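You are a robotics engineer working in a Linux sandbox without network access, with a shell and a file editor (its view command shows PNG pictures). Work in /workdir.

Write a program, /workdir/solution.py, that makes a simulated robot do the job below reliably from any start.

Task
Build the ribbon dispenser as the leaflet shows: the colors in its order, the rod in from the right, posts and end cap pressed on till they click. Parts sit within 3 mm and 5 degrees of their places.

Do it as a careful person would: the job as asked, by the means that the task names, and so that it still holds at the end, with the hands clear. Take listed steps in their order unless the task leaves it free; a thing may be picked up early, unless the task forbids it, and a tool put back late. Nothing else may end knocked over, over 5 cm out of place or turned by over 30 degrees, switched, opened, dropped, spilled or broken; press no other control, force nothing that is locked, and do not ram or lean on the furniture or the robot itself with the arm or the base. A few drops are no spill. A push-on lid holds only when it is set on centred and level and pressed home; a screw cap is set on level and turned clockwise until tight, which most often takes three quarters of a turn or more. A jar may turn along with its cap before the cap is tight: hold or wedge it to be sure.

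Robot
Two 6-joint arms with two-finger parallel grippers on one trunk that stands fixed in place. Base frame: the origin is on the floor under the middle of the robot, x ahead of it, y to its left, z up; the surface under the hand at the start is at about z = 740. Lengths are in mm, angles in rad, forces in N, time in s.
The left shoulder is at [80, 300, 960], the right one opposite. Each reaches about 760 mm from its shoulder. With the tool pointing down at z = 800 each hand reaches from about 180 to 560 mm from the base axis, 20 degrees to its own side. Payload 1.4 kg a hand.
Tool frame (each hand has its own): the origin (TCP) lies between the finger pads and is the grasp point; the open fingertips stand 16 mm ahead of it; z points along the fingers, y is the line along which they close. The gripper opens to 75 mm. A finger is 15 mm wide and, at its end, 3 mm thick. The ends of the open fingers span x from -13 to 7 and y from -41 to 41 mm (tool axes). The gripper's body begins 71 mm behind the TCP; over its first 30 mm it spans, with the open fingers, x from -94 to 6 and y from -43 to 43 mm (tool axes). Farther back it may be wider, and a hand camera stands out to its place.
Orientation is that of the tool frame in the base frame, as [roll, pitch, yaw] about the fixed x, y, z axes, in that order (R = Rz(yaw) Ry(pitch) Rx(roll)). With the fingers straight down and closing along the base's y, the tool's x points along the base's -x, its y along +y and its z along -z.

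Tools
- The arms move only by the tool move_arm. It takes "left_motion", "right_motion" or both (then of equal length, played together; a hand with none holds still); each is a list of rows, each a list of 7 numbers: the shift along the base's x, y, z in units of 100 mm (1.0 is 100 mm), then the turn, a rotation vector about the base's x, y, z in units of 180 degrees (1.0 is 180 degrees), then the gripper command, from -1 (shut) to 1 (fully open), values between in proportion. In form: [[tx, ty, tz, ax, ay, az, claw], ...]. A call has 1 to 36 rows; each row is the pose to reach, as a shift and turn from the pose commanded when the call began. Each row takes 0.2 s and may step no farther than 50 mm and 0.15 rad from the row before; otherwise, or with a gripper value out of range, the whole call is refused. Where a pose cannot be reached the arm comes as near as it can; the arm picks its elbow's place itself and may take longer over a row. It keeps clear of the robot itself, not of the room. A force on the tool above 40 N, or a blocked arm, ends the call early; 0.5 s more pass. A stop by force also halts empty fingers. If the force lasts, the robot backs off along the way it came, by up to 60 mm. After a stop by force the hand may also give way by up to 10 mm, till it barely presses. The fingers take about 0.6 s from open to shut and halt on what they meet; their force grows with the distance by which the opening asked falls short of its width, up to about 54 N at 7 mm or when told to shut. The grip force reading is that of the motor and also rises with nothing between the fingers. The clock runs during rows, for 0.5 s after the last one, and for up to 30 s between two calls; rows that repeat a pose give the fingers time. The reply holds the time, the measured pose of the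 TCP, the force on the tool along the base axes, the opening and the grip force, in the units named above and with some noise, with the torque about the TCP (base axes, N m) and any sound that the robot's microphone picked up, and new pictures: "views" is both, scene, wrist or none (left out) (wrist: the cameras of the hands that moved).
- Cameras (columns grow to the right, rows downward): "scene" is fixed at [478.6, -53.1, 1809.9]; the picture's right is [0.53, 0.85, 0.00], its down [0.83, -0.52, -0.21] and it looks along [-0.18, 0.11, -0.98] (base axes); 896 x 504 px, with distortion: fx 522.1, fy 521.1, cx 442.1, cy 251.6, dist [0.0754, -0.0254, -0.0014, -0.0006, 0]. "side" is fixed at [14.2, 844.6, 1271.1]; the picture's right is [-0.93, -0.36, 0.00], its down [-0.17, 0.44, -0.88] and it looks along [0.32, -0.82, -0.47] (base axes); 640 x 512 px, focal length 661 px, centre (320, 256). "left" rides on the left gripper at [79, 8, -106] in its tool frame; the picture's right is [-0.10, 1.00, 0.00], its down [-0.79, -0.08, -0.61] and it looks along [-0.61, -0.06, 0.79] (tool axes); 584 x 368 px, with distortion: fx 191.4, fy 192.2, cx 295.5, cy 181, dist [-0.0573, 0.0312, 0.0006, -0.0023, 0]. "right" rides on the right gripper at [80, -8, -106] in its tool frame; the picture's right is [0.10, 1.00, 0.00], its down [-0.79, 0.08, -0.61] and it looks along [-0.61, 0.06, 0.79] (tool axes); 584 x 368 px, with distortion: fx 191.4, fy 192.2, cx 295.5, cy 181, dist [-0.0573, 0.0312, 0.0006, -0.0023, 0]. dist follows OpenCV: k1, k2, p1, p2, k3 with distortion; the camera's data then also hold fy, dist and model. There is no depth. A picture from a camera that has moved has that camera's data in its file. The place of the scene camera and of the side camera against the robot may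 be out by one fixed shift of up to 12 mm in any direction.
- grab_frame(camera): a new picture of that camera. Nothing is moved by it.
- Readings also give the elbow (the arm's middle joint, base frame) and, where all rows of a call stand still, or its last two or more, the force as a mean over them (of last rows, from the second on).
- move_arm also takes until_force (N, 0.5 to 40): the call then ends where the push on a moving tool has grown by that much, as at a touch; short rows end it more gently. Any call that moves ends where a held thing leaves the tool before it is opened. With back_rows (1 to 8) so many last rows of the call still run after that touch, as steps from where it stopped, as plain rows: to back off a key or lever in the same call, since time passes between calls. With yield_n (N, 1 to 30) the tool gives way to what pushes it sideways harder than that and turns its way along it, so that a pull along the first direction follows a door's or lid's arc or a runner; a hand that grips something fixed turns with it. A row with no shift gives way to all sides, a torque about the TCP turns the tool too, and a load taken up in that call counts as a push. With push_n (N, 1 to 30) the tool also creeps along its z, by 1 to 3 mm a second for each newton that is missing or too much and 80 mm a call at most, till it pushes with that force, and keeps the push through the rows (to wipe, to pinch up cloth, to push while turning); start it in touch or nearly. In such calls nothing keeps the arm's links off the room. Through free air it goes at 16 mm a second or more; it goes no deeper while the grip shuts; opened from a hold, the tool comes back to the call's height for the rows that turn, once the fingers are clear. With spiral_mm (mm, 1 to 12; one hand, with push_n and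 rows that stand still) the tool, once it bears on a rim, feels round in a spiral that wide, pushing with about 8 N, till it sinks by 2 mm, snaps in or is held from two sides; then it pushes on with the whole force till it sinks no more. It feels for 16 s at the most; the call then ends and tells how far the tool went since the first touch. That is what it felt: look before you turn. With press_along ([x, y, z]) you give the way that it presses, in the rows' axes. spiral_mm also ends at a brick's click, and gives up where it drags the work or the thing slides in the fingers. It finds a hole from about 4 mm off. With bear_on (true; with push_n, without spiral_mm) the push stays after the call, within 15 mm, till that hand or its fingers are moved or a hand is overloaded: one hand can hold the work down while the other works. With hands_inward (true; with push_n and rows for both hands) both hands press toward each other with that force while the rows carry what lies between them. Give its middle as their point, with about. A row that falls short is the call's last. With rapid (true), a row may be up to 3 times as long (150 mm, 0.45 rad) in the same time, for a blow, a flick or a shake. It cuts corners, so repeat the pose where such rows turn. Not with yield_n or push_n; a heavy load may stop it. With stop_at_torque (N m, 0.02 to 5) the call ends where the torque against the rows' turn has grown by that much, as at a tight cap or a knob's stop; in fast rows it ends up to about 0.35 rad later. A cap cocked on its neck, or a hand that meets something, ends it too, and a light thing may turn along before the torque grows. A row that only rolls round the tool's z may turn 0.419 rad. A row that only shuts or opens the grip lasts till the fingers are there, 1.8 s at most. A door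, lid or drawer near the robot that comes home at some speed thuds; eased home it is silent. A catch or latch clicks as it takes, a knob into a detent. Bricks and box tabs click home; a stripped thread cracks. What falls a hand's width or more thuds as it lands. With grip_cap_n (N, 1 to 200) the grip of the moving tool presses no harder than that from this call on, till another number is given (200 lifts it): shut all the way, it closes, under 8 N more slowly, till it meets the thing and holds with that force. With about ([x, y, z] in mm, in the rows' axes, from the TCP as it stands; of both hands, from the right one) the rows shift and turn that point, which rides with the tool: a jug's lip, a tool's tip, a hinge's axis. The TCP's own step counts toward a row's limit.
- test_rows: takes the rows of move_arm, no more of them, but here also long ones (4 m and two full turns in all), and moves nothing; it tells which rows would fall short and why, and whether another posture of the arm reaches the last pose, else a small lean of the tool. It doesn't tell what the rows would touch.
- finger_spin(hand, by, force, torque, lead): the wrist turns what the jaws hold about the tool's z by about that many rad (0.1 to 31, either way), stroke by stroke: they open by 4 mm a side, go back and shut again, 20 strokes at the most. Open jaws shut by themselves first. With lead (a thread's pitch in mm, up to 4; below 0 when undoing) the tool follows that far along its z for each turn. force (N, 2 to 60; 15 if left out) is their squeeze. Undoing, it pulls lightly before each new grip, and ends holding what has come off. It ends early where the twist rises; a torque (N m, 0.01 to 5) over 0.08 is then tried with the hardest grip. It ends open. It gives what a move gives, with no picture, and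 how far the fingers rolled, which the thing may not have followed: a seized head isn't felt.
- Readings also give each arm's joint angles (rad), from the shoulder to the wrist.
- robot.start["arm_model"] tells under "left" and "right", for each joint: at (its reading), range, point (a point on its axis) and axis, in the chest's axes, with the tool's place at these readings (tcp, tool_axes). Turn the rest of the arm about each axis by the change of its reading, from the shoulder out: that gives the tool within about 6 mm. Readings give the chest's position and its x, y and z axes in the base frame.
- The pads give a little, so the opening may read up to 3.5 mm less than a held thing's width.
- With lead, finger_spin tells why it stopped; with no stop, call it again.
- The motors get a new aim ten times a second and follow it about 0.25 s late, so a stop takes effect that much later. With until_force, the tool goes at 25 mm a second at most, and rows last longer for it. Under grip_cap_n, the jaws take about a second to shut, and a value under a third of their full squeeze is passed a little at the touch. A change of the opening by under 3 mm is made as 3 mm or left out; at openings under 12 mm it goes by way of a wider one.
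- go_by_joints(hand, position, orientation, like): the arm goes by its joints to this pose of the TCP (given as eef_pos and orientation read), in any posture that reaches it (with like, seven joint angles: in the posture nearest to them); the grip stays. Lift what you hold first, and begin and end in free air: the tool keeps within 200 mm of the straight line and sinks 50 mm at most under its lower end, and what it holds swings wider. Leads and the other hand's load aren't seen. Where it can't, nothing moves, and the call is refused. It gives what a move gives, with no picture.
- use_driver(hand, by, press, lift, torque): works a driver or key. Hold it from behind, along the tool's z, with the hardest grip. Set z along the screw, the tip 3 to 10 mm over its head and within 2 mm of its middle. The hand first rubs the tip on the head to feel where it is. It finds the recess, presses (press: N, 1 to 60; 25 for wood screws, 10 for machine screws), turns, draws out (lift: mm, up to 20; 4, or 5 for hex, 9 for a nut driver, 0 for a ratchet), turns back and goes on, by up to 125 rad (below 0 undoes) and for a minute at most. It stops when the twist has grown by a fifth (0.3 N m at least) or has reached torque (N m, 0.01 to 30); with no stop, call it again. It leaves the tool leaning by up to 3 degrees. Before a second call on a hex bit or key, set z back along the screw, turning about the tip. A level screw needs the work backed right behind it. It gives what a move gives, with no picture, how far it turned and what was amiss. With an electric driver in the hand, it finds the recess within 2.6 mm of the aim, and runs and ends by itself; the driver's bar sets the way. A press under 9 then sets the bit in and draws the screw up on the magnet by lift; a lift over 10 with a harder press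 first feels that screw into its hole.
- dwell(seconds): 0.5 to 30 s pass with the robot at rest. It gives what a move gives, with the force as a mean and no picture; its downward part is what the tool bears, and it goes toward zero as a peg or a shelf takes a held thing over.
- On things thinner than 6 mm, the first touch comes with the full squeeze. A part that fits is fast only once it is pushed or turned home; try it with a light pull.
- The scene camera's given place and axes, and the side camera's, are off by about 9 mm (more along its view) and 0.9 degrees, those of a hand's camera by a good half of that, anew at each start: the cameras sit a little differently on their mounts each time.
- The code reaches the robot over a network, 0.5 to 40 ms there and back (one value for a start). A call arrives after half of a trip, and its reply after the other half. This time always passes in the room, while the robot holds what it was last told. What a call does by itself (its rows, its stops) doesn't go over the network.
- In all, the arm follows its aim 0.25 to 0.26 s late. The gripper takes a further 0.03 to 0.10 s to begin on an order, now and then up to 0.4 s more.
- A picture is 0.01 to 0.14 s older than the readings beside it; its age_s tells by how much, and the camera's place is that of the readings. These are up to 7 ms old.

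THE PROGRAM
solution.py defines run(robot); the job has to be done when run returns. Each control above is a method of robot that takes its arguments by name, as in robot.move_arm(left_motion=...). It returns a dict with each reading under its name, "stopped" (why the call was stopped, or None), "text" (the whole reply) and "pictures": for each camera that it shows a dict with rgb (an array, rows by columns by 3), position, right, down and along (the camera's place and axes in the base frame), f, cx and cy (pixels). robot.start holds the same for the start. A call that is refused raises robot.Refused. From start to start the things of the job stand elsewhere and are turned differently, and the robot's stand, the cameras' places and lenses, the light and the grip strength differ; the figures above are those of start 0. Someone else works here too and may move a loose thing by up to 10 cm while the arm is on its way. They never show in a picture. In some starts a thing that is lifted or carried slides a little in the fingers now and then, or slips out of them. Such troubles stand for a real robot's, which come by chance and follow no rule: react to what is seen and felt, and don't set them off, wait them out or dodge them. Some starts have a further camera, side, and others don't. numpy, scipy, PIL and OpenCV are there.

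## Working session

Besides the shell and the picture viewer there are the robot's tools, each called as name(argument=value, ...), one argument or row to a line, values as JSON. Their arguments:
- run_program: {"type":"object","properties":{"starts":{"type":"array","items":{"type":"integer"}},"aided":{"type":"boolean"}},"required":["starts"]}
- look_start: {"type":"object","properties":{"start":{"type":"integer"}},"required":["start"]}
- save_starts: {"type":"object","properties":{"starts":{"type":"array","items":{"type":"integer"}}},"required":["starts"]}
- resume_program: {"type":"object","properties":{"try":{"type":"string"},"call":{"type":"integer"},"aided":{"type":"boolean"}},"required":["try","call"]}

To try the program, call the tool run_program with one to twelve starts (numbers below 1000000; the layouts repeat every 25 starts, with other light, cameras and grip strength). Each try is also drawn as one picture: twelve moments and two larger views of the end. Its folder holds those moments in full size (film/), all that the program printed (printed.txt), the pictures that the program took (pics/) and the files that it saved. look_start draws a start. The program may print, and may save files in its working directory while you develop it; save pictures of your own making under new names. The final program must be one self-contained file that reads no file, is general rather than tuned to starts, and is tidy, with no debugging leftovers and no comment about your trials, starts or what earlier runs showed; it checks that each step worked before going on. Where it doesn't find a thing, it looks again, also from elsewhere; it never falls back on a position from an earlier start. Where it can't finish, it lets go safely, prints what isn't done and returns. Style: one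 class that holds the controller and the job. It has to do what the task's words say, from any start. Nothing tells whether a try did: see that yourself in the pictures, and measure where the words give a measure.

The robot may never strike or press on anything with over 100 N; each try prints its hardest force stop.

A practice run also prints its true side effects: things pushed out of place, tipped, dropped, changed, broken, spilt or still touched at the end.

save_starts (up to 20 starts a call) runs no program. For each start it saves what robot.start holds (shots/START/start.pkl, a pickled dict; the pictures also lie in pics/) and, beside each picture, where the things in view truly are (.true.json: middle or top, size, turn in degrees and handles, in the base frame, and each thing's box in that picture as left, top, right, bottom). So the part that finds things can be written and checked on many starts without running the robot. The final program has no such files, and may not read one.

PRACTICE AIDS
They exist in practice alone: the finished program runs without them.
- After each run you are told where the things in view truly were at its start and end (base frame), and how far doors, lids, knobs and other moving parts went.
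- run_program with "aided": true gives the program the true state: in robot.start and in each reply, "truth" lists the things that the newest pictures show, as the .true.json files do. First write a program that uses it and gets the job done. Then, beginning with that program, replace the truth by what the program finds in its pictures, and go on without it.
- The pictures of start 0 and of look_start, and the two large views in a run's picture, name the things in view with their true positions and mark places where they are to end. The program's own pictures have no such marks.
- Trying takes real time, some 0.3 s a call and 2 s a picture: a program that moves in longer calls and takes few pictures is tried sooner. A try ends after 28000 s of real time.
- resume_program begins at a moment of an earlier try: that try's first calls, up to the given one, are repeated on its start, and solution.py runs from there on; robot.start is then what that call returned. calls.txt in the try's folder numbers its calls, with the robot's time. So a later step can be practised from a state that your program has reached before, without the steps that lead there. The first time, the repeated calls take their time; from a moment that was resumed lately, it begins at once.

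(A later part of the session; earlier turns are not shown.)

```bash
cd /workdir && cat src/d_belief.py src/d_ground.py
```

```text
# ---------------------------------------------------------------- where things are

FEW_EDGES = 5


class Arm(Body):
    """A hand. Its frame follows from the motors' readings and the arm's faults, which the pictures tell.

    The faults: six joint offsets, six joint sags per N m, the mount's shift and turn, and a rest in the tool's axes.
    """

    USUAL = np.r_[np.array([0, 5, -1, 8, 0, 0, 0, 0.7, 0.4, 8.7, 15, 0]) / 1000, 0, 0, 0, 0, -0.0142, 0, np.zeros(6)]
    REST = sigma(0.35, 0.08)
    SPREAD = np.r_[np.array([6, 9, 9, 48, 22, 28, 0.01, 0.5, 0.8, 3, 3, 0.01]) / 1000, sigma(1.3, (0.15, 0.25, 0.03)), REST]
    BACKLASH = np.array([2.1, 0.3, 0.1, 0.5, 0.5, 0.6]) / 1000

    def __init__(self, name, side):
        super().__init__(name, palm_shape())
        self.side, self.shoulder = side, frame((60.0, 300.0 * side, 960.0))
        self.fingers = [Body("finger", finger_shape(s), parent=self) for s in (-1, 1)]
        self.camera = Body(name, parent=self)
        self.faults, self.slack = self.USUAL.copy(), np.zeros(6)
        self.q = joints(side, frame((430.0, 320.0 * side, 850.0), TOOL_DOWN))[0]
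        self.faults[12:15] = chain(side, self.q)[0][:3, 3] - self.tool(self.q)[:3, 3]
        self.local = self.tool(self.q)
        self.width, self.opening, self.held, self.views = 75.0, 75.0, None, 0
        self.command, self.heading, self.astray = self.q, np.zeros(6), False
        self.aim, self.load = self.q, np.zeros(6)
        self.droop, self.friction = np.zeros(6), np.array([3, 10, 5, 3, 4, 5]) / 1000

    def prior(self):
        """The faults' covariance: together they leave the TCP nearly right in the middle of the work space."""
        tie = np.eye(24)
        tie[12:15] -= (adjoint(frame(-self.place)) @ self.twists())[:3]
        tie[12:15, 12:15], tie[12:15, 18:] = np.eye(3), 0
        return tie @ np.diag(self.SPREAD ** 2) @ tie.T

    def bend(self, q):
        """By how much the joints truly differ from the readings q."""
        return self.faults[:6] + self.faults[6:12] * gravity_torques(self.side, q) - self.BACKLASH * self.slack

    def mount(self):
        return self.shoulder @ nudge(self.faults[12:18]) @ inv(self.shoulder)

    def tool(self, q):
        return self.mount() @ chain(self.side, q + self.bend(q))[0] @ nudge(self.faults[18:])

    def readings_for(self, M):
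        """The joint readings at which the tool truly is at M, or as near to it as the limits allow."""
        true, _ = joints(self.side, inv(self.mount()) @ M @ inv(nudge(self.faults[18:])))
        return np.clip(true - self.bend(true - self.faults[:6]), JOINT_LOW + (0, 0, 0.4, 0, 0, 0), JOINT_HIGH)

    def room(self, frames):
        """For an array of tool frames: the angle left to the nearest limit. Below 0 a frame is out of reach."""
        true, fold = joints(self.side, inv(self.mount()) @ frames)
        q = true - self.faults[:6]
        return np.minimum(np.minimum(q - JOINT_LOW, JOINT_HIGH - q).min(-1), (fold - 0.35) / 2)

    def twists(self):
        _, points, axes = chain(self.side, self.q + self.bend(self.q))
        turns = adjoint(self.mount()) @ np.vstack([np.cross(points, axes).T, axes.T])
        return np.hstack([turns, turns * gravity_torques(self.side, self.q), adjoint(self.shoulder), adjoint(self.local)])

    def correct(self, d):
        self.faults += d
        self.local = self.tool(self.q)

    def yielding(self, q, wrench):
        """By how much the command has to lead the joints q for the TCP to give a force (N) and a torque (N m)."""
        M, points, axes = chain(self.side, q)
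        torques = np.cross(axes, M[:3, 3] - points) @ wrench[:3] / 1000 + axes @ wrench[3:]
        return torques * (1 / JOINT_STIFFNESS + self.faults[6:12])

    def balls(self, q):
        """The arm at readings q as balls: rows of x, y, z and radius."""
        M, points, _ = chain(self.side, q)
        links = np.concatenate([np.linspace(a, b, 5) for a, b in zip(points[1:4], points[2:5])])
        return np.r_[np.c_[links, np.full(len(links), 48.0)], np.c_[apply(M, HAND_BALLS[:, :3]), HAND_BALLS[:, 3]]]

    def set_width(self, width):
        self.width = width
        for finger, s in zip(self.fingers, (-1, 1)):
            finger.local = frame((0, s * width / 2, 0))


class Belief:
    """An extended Kalman filter over the frames of bodies, fed by the edges that pictures show."""

    def __init__(self):
        self.cov, self.bodies = np.zeros((0, 0)), []
        self.random = np.random.default_rng(0)

    def add(self, body, cov):
        n = len(self.cov)
        body.state = slice(n, n + len(cov))
        self.cov = np.pad(self.cov, (0, len(cov)))
        self.cov[n:, n:] = cov
        self.bodies.append(body)

    def put(self, body, pose, parent=None):
        """Forget where the body was: it is now just at `pose`, and rides on `parent`."""
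        if body.state is None:
            self.add(body, np.zeros((6, 6)))
        body.parent, body.local = parent, pose if parent is None else inv(parent.pose) @ pose
        self.cov[body.state], self.cov[:, body.state] = 0, 0

    def loosen(self, body, spread):
        """Add to the doubt about a body's frame: six standard deviations, or a matrix whose columns are such motions."""
        spread = np.diag(spread) if spread.ndim == 1 else spread
        self.cov[body.state, body.state][-6:, -6:] += spread @ spread.T

    def copy(self):
        return self.cov.copy(), [(b, b.parent, b.local, b.faults.copy() if isinstance(b, Arm) else None) for b in self.bodies]

    def restore(self, copy):
        self.cov = copy[0].copy()
        for body, body.parent, body.local, faults in copy[1]:
            if faults is not None:
                body.faults = faults.copy()

    def moved(self, arm, q):
        """An arm has new readings; the part of its error that no fault explains is partly a new one."""
        keep = np.exp(-np.abs(q - arm.q).sum() / 0.6)
        rest = slice(arm.state.stop - 6, arm.state.stop)
        self.cov[rest] *= keep
        self.cov[:, rest] *= keep
        self.loosen(arm, arm.REST * np.sqrt(1 - keep ** 2))
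        arm.faults[18:] *= keep
        arm.slack = np.clip(arm.slack + (q - arm.q) / 0.003, -1, 1)
        arm.q = q
        arm.local = arm.tool(q)

    def motion(self, body, against):
        """How the unknowns move a body against another, in the body's axes."""
        T = np.zeros((6, len(self.cov)))
        for sign, end in ((1, body), (-1, against)):
            for link in end.line():
                if link.state is not None:
                    T[:, link.state] += sign * link.twists()
        return adjoint(inv(body.pose)) @ T

    def doubt(self, body, against):
        H = self.motion(body, against)
        return np.sqrt(np.diag(H @ self.cov @ H.T))

    def see(self, picture, camera, bodies, scene, least=0.5, limit=30.0):
        """Fit bodies to a picture, within `limit` pixels. Gives the share of their edges that was found, and how many show.

        A fit with a share below `least` is taken back.
        """
        before, total = None, np.zeros(len(self.cov))
        for _ in range(5):
            edges = Edges(picture, camera.pose, bodies, scene)
            weight = edges.trust * np.minimum(edges.contrast / 4, 1)
            if weight.sum() < FEW_EDGES:
                share = 0.0
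                break
            before = before or self.copy()
            J, H, noise = self.linearise(edges, camera, bodies)
            S, mean = H @ self.cov @ H.T + noise, -H @ total
            reach = min(2 + 2.5 * np.sqrt(np.percentile(np.sum(J @ S * J, 1), 80)), limit)
            edges.search(reach)
            z, info, pull, share = self.best_fit(edges, J, weight, S, mean, reach)
            gain = self.cov @ H.T @ np.linalg.inv(np.eye(len(S)) + info @ S)
            step = gain @ (pull - info @ mean) - total
            total += step
            for body in self.bodies:
                body.correct(step[body.state])
            shift = np.sqrt(np.mean((J @ z) ** 2))
            if shift < 0.7 and reach < 8:
                break
            limit = min(3 + shift / 3, 7.0, limit)
        if share >= least:
            self.cov -= gain @ info @ (H @ self.cov)
            self.cov = (self.cov + self.cov.T) / 2
        elif before:
            self.restore(before)
        return share, weight.sum()

    def confirm(self, picture, camera, part, scene, slack):
        """As `see`, for a part that may have shifted by `slack` since it was last seen."""
        before = self.copy()
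        near = self.see(picture, camera, [part], scene)
        if near[0] > 0.8 or near[1] < FEW_EDGES:
            return near
        after = self.copy()
        self.restore(before)
        self.loosen(part, slack)
        far = self.see(picture, camera, [part], scene)
        if far[0] > max(near[0] + 0.12, 0.5):
            return far
        self.restore(after)
        return near

    def linearise(self, edges, camera, bodies):
        """Per body seven numbers: its motion against the camera, and how much fatter than its shape it looks.

        J takes them to the edge points' moves, H takes the unknowns to them, and `noise` is what this view adds.
        """
        J, H, noise = np.zeros((len(edges.point), 7 * len(bodies))), [], []
        for k, body in enumerate(bodies):
            own, M = edges.body == k, inv(camera.pose) @ body.pose
            point, normal = edges.point[own], edges.normal[own]
            seen = apply(M, point)
            slope = np.stack([np.sum((edges.picture.pixels(seen + 0.01 * M[:3, i]) - edges.pixel[own]) * normal, 1) / 0.01
                              for i in range(3)], 1)
            J[own, 7 * k:7 * k + 7] = np.c_[slope, np.cross(point, slope), edges.outward[own]]
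            H += [self.motion(body, camera), np.zeros((1, len(self.cov)))]
            blur = 0.08 + 0.15 * np.linalg.norm(M[:3, 3]) / edges.picture.focal[0]
            noise += [blur] * 3 + [blur / max(s.radius for s in body.solids)] * 3 + [0.25]
        return J, np.vstack(H), np.diag(noise) ** 2

    def best_fit(self, edges, J, weight, S, mean, reach):
        """The likeliest motion z of the bodies, with the information that the edges give and the share of them found."""
        firm = np.linalg.inv(S)
        begins, first = [np.zeros(len(S))], reach / 2
        if reach > 7:
            first = max(reach / 5, 1.5)
            draws = self.random.standard_normal((400, len(S))) @ np.linalg.cholesky(S).T
            few = self.random.permutation(len(J))[:120]
            miss = (edges.offset[few] - (draws @ J[few].T)[..., None]) / first
            merit = (edges.worth[few] * np.exp(-0.5 * miss ** 2)).max(2) @ weight[few]
            begins += list(draws[np.argsort(-merit)[:8]])
        fits = []
        for z in begins:
            for width in np.geomspace(first, 0.8, 7):
                offset, suit = edges.match(J @ z, width)
                firmness = weight * suit / (0.75 * width) ** 2
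                info, pull = J.T @ (J * firmness[:, None]), J.T @ (firmness * offset)
                z = np.linalg.solve(info + firm, pull + firm @ mean)
            found = edges.match(J @ z, 1.0)[1] @ weight
            fits.append((found - 0.25 * (z - mean) @ firm @ (z - mean), z, info, pull, found / weight.sum()))
        return max(fits, key=lambda fit: fit[0])[1:]


# ---------------------------------------------------------------- room for the hands

TIGHT, FAIR, WIDE = 0, 1, 2


@functools.cache
def hand_points(width, opening):
    """Points on all that a hand sweeps as it closes from `opening` to `width`, and which of them are fingertip."""
    profile, points = np.array(FINGER[::-1]), []
    for z in (15.5, 12, 8, 4, 0, -5, -11, -18, -25, -32, -39, -45, -56, -70):
        x0, x1, inner, outer = (np.interp(z, profile[:, 0], column) for column in profile.T[1:])
        pitch = 5 if z > -12 else 12
        points += [grid(spaced(x0, x1, pitch), side * spaced(width / 2 + inner, opening / 2 + outer, pitch + 2), [z]) for side in (-1, 1)]
    points += [grid(spaced(-94, 6, 14), spaced(-48, 48, 14), [-62]), grid((-94, 6), spaced(-48, 48, 14), (-80, -100)),
               grid((-76, -44, -12), (-32, 0, 32), (-130, -160, -190)), grid((77, 97), (-18, 0, 18), (-127, -107)),
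               grid(spaced(0, 70, 12), (-8, 8), [-112])]
    points = np.concatenate(points)
    return points, points[:, 2] > -12


class Ground:
    """The height of everything as seen from above, on a grid of 1 mm, widened by several margins and, last, narrowed."""

    CORNER, SIZE, WIDENED = np.array([-100, -850]), (1150, 1700), (0, 2, 6, 14)
    # Per kind of margin, for the rest of a hand and for its fingertips: the map to use and the height to keep above it.
    MAP = np.array([(2, 1), (3, 2), (3, 3)])
    ABOVE = np.array([(4.0, 1.0), (10.0, 2.0), (16.0, 16.0)])

    def __init__(self, bodies):
        height = np.full(self.SIZE, TABLE, np.float32)
        for P in sorted((apply(body.pose, solid.points) for body in bodies for solid in body.solids), key=lambda P: P[:, 2].max()):
            hull = cv2.convexHull(np.round(8 * (P[:, :2] - self.CORNER)[:, ::-1]).astype(np.int32))
            cv2.fillConvexPoly(height, hull, float(P[:, 2].max()), shift=3)
        self.maps = np.stack([cv2.dilate(height, np.ones((2 * r + 1,) * 2)) for r in self.WIDENED] + [cv2.erode(height, np.ones((5, 5)))])

    def under(self, frames, points, maps):
        """For points that ride on each of some frames: their heights, and the ground's."""
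        P = frames[:, :3, :3] @ points.T + frames[:, :3, 3:]
        i, j = (np.clip(P[:, k] - self.CORNER[k] + 0.5, 0, self.SIZE[k] - 1).astype(np.int32) for k in (0, 1))
        return P[:, 2], self.maps[maps, i, j]

    def clearance(self, frames, points, tips, margin):
        """How far each frame could sink with that margin kept."""
        own, ground = self.under(frames, points, self.MAP[margin, tips.astype(int)])
        return (own - ground - self.ABOVE[margin, tips.astype(int)]).min(1)

    def costs(self, arm, frames, width, opening, push=None, steep=1.5):
        """How awkward it is to come down to each of the tool frames, and to push that way; infinite where it cannot be done."""
        cost = np.full(len(frames), np.inf)
        which = np.flatnonzero((frames[:, 2, 2] < -0.45) & (np.abs(frames[:, 2, 1]) < 0.55))
        room = np.minimum(arm.room(frames[which]), arm.room(shifted(frames[which], 45 * EZ)) + 0.03)
        which, room = which[room > 0.05], room[room > 0.05]
        if len(which):
            M, hand = frames[which], hand_points(width, opening)
            strain = steep * (np.arccos(np.minimum(-M[:, 2, 2], 1)) / (45 * DEG)) ** 2
            if push is not None:
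                strain = (np.linalg.norm(np.cross(M[:, :3, :3] @ TOOL_FROM_WRIST, push), axis=1) / (45 if push[2] else 90)) ** 2
            tight = self.clearance(M, *hand, TIGHT)
            squeeze = np.clip(-self.clearance(M, *hand, FAIR) / 4, 0, 1) + np.clip(1 - tight / 1.5, 0, 1)
            cost[which] = np.where(tight > 0, 0.12 / room + strain + 5 * M[:, 2, 1] ** 2 + squeeze, np.inf)
        return cost

    def holds(self, arm, part, poses, spare, push=None):
        """Per grip: the least cost of holding a part at all of the poses with `spare` mm of opening, and the turn that gives it."""
        cost = np.zeros((len(part.turns), len(part.grips)))
        for width in np.unique(part.widths):
            group = part.widths == width
            tools = (part.turns[:, None] @ part.grips[group]).reshape(-1, 4, 4)
            for pose in poses:
                cost[:, group] += self.costs(arm, pose @ tools, width, min(width + spare, 75), push).reshape(len(part.turns), -1) / len(poses)
        return cost.min(0), cost.argmin(0)

    def landing(self, part, way):
        """The frame in which a part, about as it is, first touches the ground as it comes along a direction."""
        M = part.pose
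        for stance in part.stances:
            up = M[:3, :3].T @ EZ
            ups = part.turns[:, :3, :3] @ stance[2, :3]
            if part.axis is not None:
                ups = np.array([(u @ part.axis) * part.axis + np.linalg.norm(np.cross(u, part.axis)) * unit(up - (up @ part.axis) * part.axis)
                                for u in ups])
            if np.max(ups @ up) > np.cos(9 * DEG):
                M = frame(M[:3, 3], turn_onto(M[:3, :3] @ ups[np.argmax(ups @ up)], EZ) @ M[:3, :3])
        frames = np.array([shifted(M, t * way) for t in np.arange(-25, 40, 0.25)])
        own, ground = self.under(frames, part.points, -1)
        return frames[np.argmax((own - ground).min(1) < 0.2)]

    def rests(self, part, spots):
        """The frames in which a part can be left at the spots, on level ground and clear of other things."""
        frames = np.array([flat((x, y, 0), yaw) @ stance for x, y in spots for stance in part.stances for yaw in part.bearings(stance)])
        low, high = (self.under(frames, part.points, k)[1] for k in (0, 3))
        level = (high.max(1) - low.min(1) < 1) & (low.min(1) < TABLE + BASE_TOP + 2)
        return shifted(frames[level], low[level].max(1)[:, None] * EZ)

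    def space(self, spots):
        """How far the spots are from anything that stands on the table."""
        distance = cv2.distanceTransform((self.maps[0] < TABLE + 2).astype(np.uint8), cv2.DIST_L2, 5)
        return distance[tuple((spots - self.CORNER).astype(int).T)]
```

```bash
cd /workdir && sed -n 1,330p src/e_control.py
```

```text
# ---------------------------------------------------------------- the controller and the job

class Halt(Exception):
    """Something did not go as planned."""


class Builder:
    """Moves the arms, keeps track of the parts and builds the dispenser."""

    PICK_SPARE, FREE_SPARE = 16, 9

    def __init__(self, robot):
        self.robot, self.belief, self.random = robot, Belief(), np.random.default_rng(0)
        self.left, self.right = self.arms = Arm("left", 1), Arm("right", -1)
        for arm in self.arms:
            self.belief.add(arm, arm.prior())
        self.read(robot.start)
        self.cameras = {name: Body(name) for name in ("scene", "side") if name in robot.start["pictures"]}
        for name, camera in self.cameras.items():
            self.belief.put(camera, Picture(robot.start["pictures"][name]).pose)
            self.belief.loosen(camera, sigma((9, 9, 13), 0.7))
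        for arm in self.arms:
            mount = inv(chain(arm.side, arm.q)[0]) @ Picture(robot.start["pictures"][arm.name]).pose
            self.belief.put(arm.camera, arm.pose @ mount, arm)
            self.belief.loosen(arm.camera, sigma((4.5, 4.5, 8), 0.4))
        self.trunk, self.leaflet = Body("trunk", trunk_shape()), Body("leaflet", leaflet_shape())
        self.leaflet.lost, self.order, self.edge = True, None, None
        self.base = base()
        self.spool_board, self.rod_board = Part("spool board", spool_board_shape()), Part("rod board", rod_board_shape())
        self.dividers, self.spools = [divider() for _ in RACK_X], {colour: spool(colour) for colour in RIBBONS}
        self.rod, self.cap, self.bar, self.posts = rod(), cap(), bar(), [post(), post()]
        self.parts = [self.base, self.spool_board, self.rod_board, self.bar, self.rod, *self.dividers, *self.spools.values(),
                      self.cap, *self.posts]
        for part in self.parts:
            self.belief.put(part, flat((400, 0, TABLE), 0))
        self.seats = []

    # ------------------------------------------------------------ moving

    def other(self, arm):
        return self.left if arm is self.right else self.right

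    def read(self, reply):
        self.reply = reply
        for arm in self.arms:
            turn = Rotation.from_euler("xyz", reply[arm.name + "_orientation"]).as_matrix()
            self.belief.moved(arm, joints(arm.side, frame(reply[arm.name + "_eef_pos"], turn))[0])
            arm.set_width(reply[arm.name + "_grip_width"])

    def play(self, aims, **options):
        """Command lists of joint angles, one list for each moving arm."""
        paths = {arm: [arm.command] + list(path) for arm, path in aims.items()}
        rows = {arm: [] for arm in aims}
        for k in range(len(next(iter(aims.values())))):
            moves = [gap(chain(arm.side, path[k])[0], chain(arm.side, path[k + 1])[0]) for arm, path in paths.items()]
            cuts = int(max(1, *(np.ceil(max(np.linalg.norm(d[:3]) / 42, np.linalg.norm(d[3:]) / 0.13)) for d in moves)))
            for arm, path in paths.items():
                rows[arm] += list(np.linspace(path[k], path[k + 1], cuts + 1)[1:])
        for first in range(0, len(rows[arm]), 36):
            motions = {}
            for arm in aims:
                begin, motion = chain(arm.side, arm.command)[0], []
                for arm.command in rows[arm][first:first + 36]:
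                    M = chain(arm.side, arm.command)[0]
                    turn = rotvec(M[:3, :3] @ begin[:3, :3].T)
                    motion.append(np.r_[(M - begin)[:3, 3] / 100, turn / np.pi, arm.opening / 37.5 - 1].tolist())
                motions[arm.name + "_motion"] = motion
            self.read(self.robot.move_arm(views="none", **motions, **options))
            if self.reply["stopped"] or "out of reach" in self.reply["text"]:
                for arm in aims:
                    arm.command, arm.astray = arm.q, True
                raise Halt(self.reply["stopped"] or "a pose was out of reach")

    def lead(self, arm, path):
        """Commands that take the readings along a path of joint angles, against the joints' friction and the arm's load."""
        last, aims = arm.q, []
        for arm.aim in path:
            arm.heading = np.clip(arm.heading + (arm.aim - last) / 0.002, -1, 1)
            aims.append(arm.aim + arm.droop + arm.friction * arm.heading + arm.yielding(arm.aim, arm.load))
            last = arm.aim
        return aims

    def follow(self, arm, path, free=True):
        """Go along a path of joint angles. In free air, learn from how far each joint rests behind its aim."""
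        self.play({arm: self.lead(arm, path + path[-1:])})
        if free:
            behind = np.clip(path[-1] - arm.q, -0.015, 0.015)
            arm.droop += 0.25 * behind
            arm.friction = np.clip(arm.friction + 0.1 * behind * arm.heading, 0.001, 0.02)

    def line(self, arm, M, pace, begin=None):
        """The joint angles along the tool's straight way to frame M, `pace` mm apart."""
        begin = arm.pose if begin is None else begin
        shift, turn = M[:3, 3] - begin[:3, 3], rotvec(M[:3, :3] @ begin[:3, :3].T)
        count = int(max(1, np.ceil(np.linalg.norm(shift) / pace), np.ceil(np.linalg.norm(turn) / 0.1)))
        return [arm.readings_for(frame(begin[:3, 3] + t * shift, rot(t * turn) @ begin[:3, :3])) for t in np.arange(1, count + 1) / count]

    def glide(self, arm, M, pace=12.0, free=True):
        self.follow(arm, self.line(arm, M, pace), free)

    def home_in(self, arm, M, within, lowest=-np.inf):
        """Correct a small miss of frame M until it is `within` bounds along the room's axes, and not lower than `lowest`."""
        for tries in range(4):
            miss = arm.place - M[:3, 3]
            if np.all(np.abs(miss) < within) and miss[2] > lowest:
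                return True
            if tries == 3 or np.linalg.norm(miss) > 5:
                return False
            self.glide(arm, shifted(M, -0.3 * tries * miss), 4, False)

    def relax(self, *arms):
        """Stop pressing on whatever the hands touch."""
        for arm in arms:
            arm.aim, arm.heading, arm.load = arm.q, np.zeros(6), np.zeros(6)
        self.play({arm: np.linspace(arm.command, arm.q + arm.droop, 4)[1:] for arm in arms})

    def push(self, forces):
        """Let hands, each where it was last sent, push with the given forces."""
        aims = {}
        for arm, force in forces.items():
            change = arm.yielding(arm.aim, np.r_[force, 0, 0, 0] - arm.load)
            arm.load, aims[arm] = np.r_[force, 0, 0, 0], [arm.command + t * change for t in (0.25, 0.5, 0.75, 1, 1)]
        self.play(aims)

    def jump(self, arm, q):
        """Go to joint angles by the robot's own way, after which the command is known exactly."""
        M = chain(arm.side, q)[0]
        turn = Rotation.from_matrix(M[:3, :3]).as_euler("xyz")
        self.read(self.robot.go_by_joints(hand=arm.name, position=M[:3, 3].tolist(), orientation=turn.tolist()))
        arm.command, arm.astray = q, False

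    def grip(self, arm, opening):
        arm.opening = float(np.clip(opening, 0, 75))
        self.play({arm: [arm.command] * 2})

    def ground(self, *without):
        return Ground([body for body in self.things() if body not in without and body.parent not in self.arms])

    def headroom(self, arm, frames, ground):
        """How far the hand and what it holds are above a safe height, at each of some tool frames."""
        points = hand_points(round(min(arm.width, arm.opening)), round(max(arm.width, arm.opening)))[0]
        if arm.held:
            points = np.r_[points, apply(arm.held.local, arm.held.points)]
        return ground.clearance(np.array(frames), points, np.zeros(len(points), bool), WIDE)

    def above(self, arm, M, ground):
        return shifted(M, EZ * max(0, -self.headroom(arm, [M], ground)[0]))

    def distance(self, arm, path, others=None):
        """The least distance between an arm along a path and the other arm, as it stands or along `others`."""
        other = self.other(arm)
        own = np.concatenate([arm.balls(q) for q in path])
        rest = np.concatenate([other.balls(q) for q in others or [other.q]])
        return np.min(np.linalg.norm(own[:, None, :3] - rest[:, :3], axis=2) - own[:, 3:] - rest[:, 3])

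    def route(self, arm, M, ground):
        """The joint angles on the way up, across and down to a safe height over frame M."""
        hover = self.above(arm, M, ground)
        ends = [self.above(arm, arm.pose, ground), hover]
        for _ in range(12):
            a, b = (arm.readings_for(end) for end in ends)
            lack = -self.headroom(arm, [arm.tool(q) for q in np.linspace(a, b, 2 + int(np.abs(b - a).max() / 0.06))], ground).min()
            if lack < 3:
                break
            level = min(end[2, 3] for end in ends) + lack
            ends = [shifted(end, EZ * max(0, level - end[2, 3])) for end in ends]
        steps = int(np.ceil(max(np.abs(b - a).max() / 0.12, np.abs(b - a)[:3].max() / 0.075)))
        return self.line(arm, ends[0], 25) + list(np.linspace(a, b, steps + 1)[1:]) + self.line(arm, hover, 20, ends[1])

    def travel(self, arm, M, opening=None):
        """Go to a safe height over frame M. The other arm makes way if it has to."""
        if opening is not None:
            self.rise(arm)
            arm.opening = float(min(opening, 75))
        path = self.route(arm, M, self.ground())
        if self.distance(arm, path + [arm.readings_for(M)]) < 30 and not self.other(arm).held:
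            self.park(self.other(arm))
        self.follow(arm, path)

    def rise(self, arm):
        M = self.above(arm, arm.pose, self.ground())
        if M[2, 3] > arm.place[2] + 5:
            self.glide(arm, M, 9, False)

    def parking(self, arm):
        swing = arm.side * 55 * DEG
        return frame((60 + 250 * np.cos(swing), 300 * arm.side + 250 * np.sin(swing), 960), hand_axes(swing))

    def park(self, arm):
        M = self.parking(arm)
        if np.linalg.norm(arm.place - M[:3, 3]) > 30:
            ground = self.ground()
            back = shifted(self.above(arm, arm.pose, ground), (0, 30 * arm.side, 40))
            path = self.line(arm, self.above(arm, arm.pose, ground), 25) + [arm.readings_for(back)]
            self.follow(arm, path + list(np.linspace(path[-1], arm.readings_for(M), 8)[1:]))

    # ------------------------------------------------------------ looking

    def things(self):
        return [body for body in [self.trunk, self.leaflet] + self.parts if not any(link.lost for link in body.line())]

    def scene(self, *also):
        """All that is known to be in the room; `also` counts as known, with what rides on it."""
        things = self.things()
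        things += [part for part in self.parts if part not in things and (part in also or part.parent in also and not part.lost)]
        return things + [body for arm in self.arms for body in [arm] + arm.fingers]

    def shoot(self, camera):
        picture = Picture(self.robot.grab_frame(camera=camera.name)["pictures"][camera.name])
        arm = camera.parent
        if arm and arm.views < 6 and not arm.held:
            arm.views += 1
            self.belief.see(picture, camera, arm.fingers, self.scene())
        return picture

    def merit(self, picture, camera, part, share, count):
        """How much of a picture speaks for a part where it is believed to be, given the share of its edges that was found."""
        gain = colour_gain(picture, camera.pose, part, [body for body in self.scene() if body is not part])
        return count * (2 * share - 1) + gain

    def suppose(self, picture, camera, part, M, ground):
        """Try a guess at a part's frame against a picture. Gives its merit."""
        scene = self.scene(part)
        group = [part] + [body for body in scene if body.parent is part]
        self.belief.put(part, M)
        self.belief.loosen(part, part.play((6, 6, 0.1), (0.03, 0.03, 4)) if part.level else part.play((4, 4, 2), (3, 3, 12)))
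        if self.belief.see(picture, camera, group, scene, limit=8.0 if part.level else 4.5)[0] < 0.5:
            return 0.0
        if part.level:
            self.belief.put(part, flat((*part.place[:2], TABLE), yaw_of(part.pose)))
            self.belief.loosen(part, part.play((40, 40, 0.1), (0.03, 0.03, 5)))
        else:
            self.belief.put(part, ground.landing(part, unit(part.place - camera.place)))
            self.belief.loosen(part, part.play((15, 15, 0.5), (1.5, 1.5, 8)))
        share, count = self.belief.see(picture, camera, group, scene, limit=4.5)
        return self.merit(picture, camera, part, share, count) if share >= 0.55 else 0.0

    def find(self, picture, camera, part, beat=4.0, within=np.inf):
        """Search a picture for a part, `within` so many mm of where it was, with more than a given merit. Gives whether it was found."""
        others = [body for body in self.scene() if part not in body.line()]
        twins = [body.place for body in others if body.name == part.name]
        was, ground, before, best = part.place, self.ground(part), self.belief.copy(), None
        for M in [M for M in guesses(picture, camera.pose, part, others) if np.linalg.norm((M[:3, 3] - was)[:2]) < within][:40]:
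            merit = self.suppose(picture, camera, part, M, ground)
            if merit > beat and all(np.linalg.norm(part.place - twin) > 12 for twin in twins):
                beat, best = merit, self.belief.copy()
            self.belief.restore(before)
        if best:
            self.belief.restore(best)
            part.lost, part.sure = False, camera.parent is not None and np.linalg.norm(part.place - camera.place) < 330
        return best is not None

    def check(self, picture, camera, part):
        """Whether a picture bears out where a part is. One that fails once is unsure, and lost if it fails again."""
        if part.parent in self.arms:
            for size in (1, 3):
                slack = part.play((4, 0.3 / size, 4), (0.5 / size, 8, 0.5 / size), part.parent.pose) * size
                if self.belief.confirm(picture, camera, part, self.scene(), slack)[0] >= 0.5:
                    break
            return True
        share, count = self.belief.confirm(picture, camera, part, self.scene(), self.slack(part))
        if part.sure and (share >= 0.55 or count < 3 * FEW_EDGES):
            return True
        if part.sure and not part.level:
            part.sure = False
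            return False
        stay = 1.3 * max(self.merit(picture, camera, part, share, count), 0) + 4
        if self.find(picture, camera, part, stay, 30 if share >= 0.5 else np.inf):
            return True
        part.lost = share < 0.5 and count > 3 * FEW_EDGES and not part.sure
        part.sure = share >= 0.5
        return part.sure

    def study(self, picture, camera, focus=()):
        """Fit everything to a picture, and check the parts in `focus`. Gives those of them that fail."""
        missed = []
        for part in self.parts:
            if part in focus and not part.lost:
                missed += [] if self.check(picture, camera, part) else [part]
            elif part in self.things() and (part.sure or part.level):
                self.belief.see(picture, camera, [part], self.scene())
        return missed

    def slack(self, part):
        return part.play((7, 7, 0.05), (0.01, 0.01, 3)) if part.level else part.play((5, 5, 2), (4, 4, 8))

    def look(self, arm, *focus):
        for part in self.study(self.shoot(arm.camera), arm.camera, focus):
            raise Halt(f"the {part.name} is not where it was")

    def vantage(self, arm, points, far, partner=None):
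        """The best frame from which a hand's camera sees the points, and its cost.

        With `partner`, a path of the other arm, the hand keeps clear of that arm and looks from another side than it does.
        """
        target, frames, merit, other = np.mean(points, 0), [], [], self.other(arm)
        for yaw, lean, distance, slant in grid(range(-180, 180, 15), (0, 15, 30, 42), far, (22, 36)):
            R, sight = hand_axes(yaw * DEG, lean * DEG), rot(-EY * slant * DEG) @ EZ
            frames.append(frame(target - R @ (arm.camera.local[:3, 3] + distance * sight), R))
            merit.append(distance / 120 + (3 * (R @ sight @ unit(target - other.camera.place)) ** 2 if partner else 0))
        frames, ground = np.array(frames), self.ground()
        cost = ground.costs(arm, frames, 75, 75, steep=0.2) + merit + np.abs(joints(arm.side, frames)[0] - arm.q).max(1) / 2
        cost[ground.clearance(frames, *hand_points(75, 75), WIDE) < 0] = np.inf
        best, here = (np.inf, None), (arm.local, arm.width)
        for k in np.argsort(cost)[:80]:
            if cost[k] >= best[0]:
                break
            if partner and self.distance(arm, [arm.readings_for(frames[k])], partner) < 35:
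                continue
            if other.held and self.distance(arm, self.route(arm, frames[k], ground)) < 35:
                continue
            arm.local = frames[k]
            arm.set_width(75)
            best = min(best, (cost[k] + 5 * self.hidden(arm.camera, points), frames[k]), key=lambda option: option[0])
            arm.local = here[0]
            arm.set_width(here[1])
        return best

    def hidden(self, camera, points, within=14):
        """The share of the points that something hides from a camera."""
        sight = points - camera.place
        return np.mean(cast(self.scene(), camera.place, unit(sight))[0] < np.linalg.norm(sight, axis=1) - within)

    def view(self, point, arms=None, far=(170, 210, 260)):
        """Take the camera of a free hand to where it sees a point. Gives that hand, or None."""
        options = [(*self.vantage(arm, point + grid((-8, 8), (-8, 8), [6]), far), arm) for arm in arms or self.arms if not arm.held]
        _, M, arm = min(options, key=lambda option: option[0], default=(0, None, None))
        if M is not None:
```

```bash
cd /workdir && sed -n 331,600p src/e_control.py
```

```text
            self.travel(arm, M, 75)
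            return arm

    def pictures(self, near=None):
        """Pictures with their cameras, from one place after another, for as long as something is being searched."""
        spots = [None] + [np.array([x, y, TABLE]) for x in (400, 580) for y in (0, 300, -300)] + [None]
        for spot in spots if near is None else [near] + spots:
            if spot is None:
                for arm in self.arms:
                    self.park(arm)
                for camera in self.cameras.values():
                    yield self.shoot(camera), camera
            elif arm := self.view(spot, far=(300, 350)):
                picture = self.shoot(arm.camera)
                self.study(picture, arm.camera)
                yield picture, arm.camera

    def locate(self, part):
        """Make sure of where a part is, searching for it if it is lost."""
        for _ in range(4):
            if part.lost and not any(self.find(*shot, part) for shot in self.pictures(np.r_[part.place[:2], TABLE + 10])):
                break
            if not part.sure and (arm := self.view(part.place)):
                self.study(self.shoot(arm.camera), arm.camera, [part])
            if part.sure:
                return
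        raise Halt(f"the {part.name} is nowhere to be seen")

    def stock(self, board, parts, places):
        """Expect parts at their places on a board."""
        for part, place in zip(parts, places):
            self.belief.put(part, board.pose @ frame(place), board)
            self.belief.loosen(part, part.play(0.5, 0.4))
            part.lost, part.sure = False, True

    def survey(self):
        """Find the boards, the base and the leaflet, read the colours, and let each hand's camera see the base."""
        self.stock(self.spool_board, self.dividers, [(x, RACK_Y, BOARD_TOP + DIVIDER_HALF[2]) for x in RACK_X])
        self.stock(self.rod_board, (self.rod, self.bar, self.cap), (ROD_REST, BAR_REST, CAP_REST))
        drawn = np.array([[on_sheet(u + du, v + dv) for u, v in bay for du, dv in grid((-3, 0, 3), (-5, 0, 5))] for bay in SHEET_SPOOLS])
        nested = np.array([grid((x - 6, x, x + 6), (NEST_Y - 8, NEST_Y, NEST_Y + 8), [NEST_Z + 20]) for x in NEST_X])
        nests = None
        for picture, camera in self.pictures():
            if not self.order:
                M, match = find_leaflet(picture, camera.pose)
                if match > 0.55:
                    self.belief.put(self.leaflet, M, None if camera.parent else camera)
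                    self.leaflet.lost = False
                    self.order = ribbon_order(picture, camera.pose, self.scene(), apply(M, drawn))
            for part in self.parts[2::-1]:
                if part.lost:
                    self.find(picture, camera, part)
            if not self.spool_board.lost and not nests:
                nests = ribbon_order(picture, camera.pose, self.scene(), apply(self.spool_board.pose, nested))
                self.stock(self.spool_board, [self.spools[colour] for colour in nests or ()], [(x, NEST_Y, NEST_Z) for x in NEST_X])
            if self.order and not any(part.lost for part in self.parts[:3]):
                break
        else:
            raise Halt("the leaflet, the base and the two boards were not all found")
        for part in self.parts:
            if part.lost:
                self.find(picture, camera, part)
        for arm, part in ((self.right, self.rod_board), (self.right, self.base), (self.left, self.spool_board), (self.left, self.base)):
            if self.view(part.place + 20 * EZ, [arm], (260, 300)):
                self.study(self.shoot(arm.camera), arm.camera, [part])
        self.edge = min(apply(board.pose, board.points)[:, 0].min() for board in self.parts[1:3])

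    # ------------------------------------------------------------ handling

    def take(self, arm, part, hold, width, spare=PICK_SPARE):
        """Close a hand on a part; `hold` is the tool's frame in the part's."""
        planned = part.pose
        self.travel(arm, planned @ hold, width + spare)
        for _ in range(3):
            expected = inv(arm.pose) @ part.pose
            self.look(arm, part)
            moved = gap(planned, part.nearest(part.pose, planned))
            if np.linalg.norm(moved[:3]) > 15 or np.linalg.norm(moved[3:]) > 0.2:
                raise Halt(f"the {part.name} lies otherwise than was thought")
            M = part.nearest(part.pose, planned) @ hold
            hover = shifted(M, EZ * (arm.place[2] - M[2, 3]))
            if np.linalg.norm(gap(expected, inv(arm.pose) @ part.pose)[:3]) < 5:
                break
            self.glide(arm, hover)
        lowest = min(self.ground(part).clearance(M[None], *hand_points(width, min(width + spare, 75)), TIGHT)[0] + 0.3, 2)
        for _ in range(3):
            near = shifted(M, 8 * EZ)
            self.follow(arm, self.line(arm, hover, 12) + self.line(arm, near, 12, hover) + self.line(arm, M, 4, near), False)
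            if self.home_in(arm, M, (2.5, 2.5, 1.6), -max(lowest, 0.3)):
                break
            hover = shifted(M, 14 * EZ)
        else:
            self.rise(arm)
            part.sure = False
            raise Halt(f"the hand does not get to the {part.name}")
        self.grip(arm, 0)
        if not width - 4.5 < arm.width < width + 2.5:
            self.let_go(arm, width + spare - arm.width)
            part.sure = False
            raise Halt(f"the fingers did not close on the {part.name}")
        off = gap(arm.pose, M) * (1, 0, 1, 0, 1, 0)
        self.belief.put(part, arm.pose @ nudge(off) @ inv(hold), arm)
        self.belief.loosen(part, part.play((1, 0.3, 1), (0.5, 1.5, 0.5), arm.pose))
        arm.held = part

    def let_go(self, arm, spare, pose=None, seat=None):
        """Open the fingers by `spare` and rise from the part, which is left at about `pose`, or in a seat."""
        part, arm.held = arm.held, None
        if seat:
            self.belief.put(part, part.nearest(self.base.pose @ seat.local, part.pose), self.base)
            self.belief.loosen(part, part.play(*seat.rattle, self.base.pose @ seat.local))
        elif part:
            self.belief.put(part, part.pose if pose is None else pose)
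            self.belief.loosen(part, part.play((3, 3, 0.05), (0.01, 0.01, 2)) if part is self.base else part.play((3, 3, 0.3), (1, 1, 5)))
        self.grip(arm, arm.width + spare)
        self.rise(arm)

    def carry(self, arm, planned, goal):
        """The tool's frame that puts the held part at `goal`, as near to the frame `planned` as the part's symmetry allows."""
        part = arm.held
        return part.nearest(goal, planned @ part.local) @ inv(part.local)

    def set_down(self, arm, M, rest):
        """Leave the held part in the frame `rest`, with the tool at about M."""
        part = arm.held
        self.travel(arm, M)
        self.look(arm, part)
        floor = apply(rest, part.points)[:, 2].min()
        M = shifted(M, EZ * (floor - apply(M @ part.local, part.points)[:, 2].min()))
        near = shifted(M, 4 * EZ)
        self.follow(arm, self.line(arm, near, 10) + self.line(arm, shifted(M, -1.5 * EZ), 2, near), False)
        lying = part.nearest(rest, part.pose)
        self.let_go(arm, self.PICK_SPARE, frame(np.r_[part.place[:2], lying[2, 3]], lying[:3, :3]))
        part.sure = False
        self.look(arm, part)

    def spots(self):
        """Places between the arms where parts can be left, off the line of the rod."""
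        x, y = self.random.uniform(0, 35, 2)
        spots = grid(np.arange(self.edge + 20 + x, max(self.edge + 200, 520), 35), np.arange(y - 230, 230, 35))
        return spots[np.abs((spots - self.base.place[:2]) @ self.base.pose[:2, 1] - SLOT_Y) > 55]

    def course(self, seat):
        """The frames that a part passes with the hand on it, from before its first gate to where it is let go."""
        return [self.base.pose @ seat.before(left) for left in ([seat.drop] if seat.way[2] else np.linspace(seat.gates[0] + 25, 0, 3))]

    def thrust(self, seat):
        """The direction in which a part is pressed into its seat, if it is."""
        return self.base.pose[:3, :3] @ seat.way if seat.clicks else None

    def plan(self, part, seat):
        """The next move that brings a part to its seat, by as few and as easy regrips as can be.

        Gives the hand, its frame in the part's, the width held, the tool's frame at the end, and where the part rests then, if it does.
        """
        ground, course = self.ground(part), self.course(seat)

        def table(poses, spare, push=None):
            return (np.array(column) for column in zip(*(ground.holds(arm, part, poses, spare, push) for arm in self.arms)))

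        engaged = self.engaged(part, seat)
        take, take_turn = table([part.pose], self.FREE_SPARE if engaged else self.PICK_SPARE)
        take += part.demerits + self.random.uniform(0, 0.1, take.shape)
        fit, fit_turn = table(course[-1:] if engaged else course, self.FREE_SPARE, self.thrust(seat))
        fit[[arm.name not in seat.arms for arm in self.arms]] = np.inf
        a, j = np.unravel_index(np.argmin(take + fit), take.shape)
        best, end, rest = (take + fit)[a, j], course[-1] @ part.turns[fit_turn[a, j]] @ part.grips[j], None
        rests = ground.rests(part, self.spots()) if best > 6.5 and not engaged else ()
        if len(rests):
            cost, turn = (np.array(column) for column in zip(*(table([pose], self.PICK_SPARE) for pose in rests)))
            askew = cost[:, :, None] + part.askew
            leave, again = askew.min(3) + np.where(np.abs(rests[:, 2, 2:3, None]) > 0.9, 3, 4.5), cost + part.demerits
            onward = (again + fit).min((1, 2))
            hops = np.array([(row + leave).min((1, 2)) for row in again])
            for _ in range(2):
                onward = np.minimum(onward, (hops + onward).min(1))
            total = take + leave + onward[:, None, None]
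            if total.min() < best:
                k, a, j = np.unravel_index(total.argmin(), total.shape)
                i = askew[k, a, j].argmin()
                best, end, rest = total.min(), rests[k] @ part.turns[turn[k, a, i]] @ part.grips[i], rests[k]
        if np.isinf(best):
            raise Halt(f"no hand can bring the {part.name} to its place")
        return self.arms[a], part.turns[take_turn[a, j]] @ part.grips[j], part.widths[j], end, rest

    def prepare(self, part, seat):
        """Put a part where a hand can take it in a grip that suits its seat. Gives the plan for that last move."""
        for _ in range(5):
            self.locate(part)
            arm, hold, width, end, rest = self.plan(part, seat)
            if rest is None:
                return arm, hold, width, end
            self.take(arm, part, hold, width)
            self.rise(arm)
            self.set_down(arm, end, rest)
        raise Halt(f"the {part.name} would not lie as it was put down")

    def watch(self, arm, seat, path):
        """Post the other hand where its camera sees the mouth of a seat while `arm` goes along a path. Gives that hand, or None."""
        other, part = self.other(arm), arm.held
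        if other.held:
            return None
        points = apply(self.base.pose @ seat.before(seat.gates[0] + 4), part.points[part.points @ seat.way > np.max(part.points @ seat.way) - 12])
        points = points[np.argsort(np.linalg.norm(points - other.shoulder[:3, 3], axis=1))[:len(points) // 2 + 1]]
        M = self.vantage(other, points, (190, 230, 270), path)[1]
        if M is not None:
            self.travel(other, M, 75)
            return other

    def offset(self, part, seat):
        """How far a part's leading end is from home along the seat's way, and how far off that line (base axes)."""
        home = self.base.pose @ seat.before(0)
        tip = seat.way * np.max(part.points @ seat.way)
        off = apply(inv(home), apply(part.pose @ inv(part.nearest(home, part.pose)) @ home, tip)) - tip
        return -off @ seat.way, off - seat.way * (off @ seat.way)

    def engaged(self, part, seat):
        """Whether a part is on its way into a seat, past the first gate."""
        left, aside = self.offset(part, seat)
        return -5 < left < seat.gates[0] - 3 and np.linalg.norm(aside) < 6 and self.misfit(part, seat)[1] < 12

    def misfit(self, part, seat):
        """How far a part is from a seat, in mm and degrees."""
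        off = gap(part.nearest(self.base.pose @ seat.local, part.pose), part.pose)
        return np.linalg.norm(off[:3]), np.linalg.norm(off[3:]) / DEG

    def insert(self, arm, seat, planned):
        """Lead the held part through the gates of its seat, trying again a little to the side wherever it bears on a rim."""
        part, across, eyes = arm.held, np.roll(seat.way, 1), [arm]

        def aim(left, aside=0):
            return self.carry(arm, planned, self.base.pose @ seat.before(left, aside))

        def look(both):
            if both and len(eyes) < 2:
                eyes.append(self.watch(arm, seat, [arm.readings_for(aim(left)) for left in np.linspace(seat.gates[0] + 25, 0, 5)]))
            self.belief.loosen(self.base, self.base.play((0.5, 0.5, 0), (0, 0, 0.2)))
            self.belief.loosen(part, part.play((1, 0.1, 1), (0.1, 1, 0.1), arm.pose))
            for eye in filter(None, eyes):
                self.look(eye, self.base, part)

        for gate in [gate for gate in seat.gates if gate < self.offset(part, seat)[0] + 3]:
            first, past = gate == seat.gates[0], max(gate - 7, seat.drop)
            if first and part is self.rod:
                self.glide(arm, aim(gate + 15), 8)
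                look(True)
            for attempt in range(16):
                aside = rot(seat.way * attempt * 2.4) @ across * 0.6 * np.sqrt(max(attempt - 2, 0))
                if attempt or first:
                    self.glide(arm, aim(gate + 4, aside), 5, not attempt)
                    if first and attempt in (0, 1, 3, 8):
                        look(attempt > 1)
                    for _ in range(2):
                        if np.linalg.norm(self.offset(part, seat)[1] - aside) > 1.2:
                            self.glide(arm, aim(gate + 3, aside), 4, first)
                before = aim(gate + 2, aside)
                self.follow(arm, self.line(arm, before, 8) + self.line(arm, aim(past, aside), 2.5, before), False)
                if self.offset(part, seat)[0] < gate - 3.5:
                    break
            else:
                self.glide(arm, aim(seat.gates[0] + 12), 8, False)
                raise Halt(f"the {part.name} does not find its way in")
        self.glide(arm, aim(seat.drop or -2.5), 5, False)
        if seat.drop:
            self.home_in(arm, aim(seat.drop), (1.5, 0.8, 3))
```

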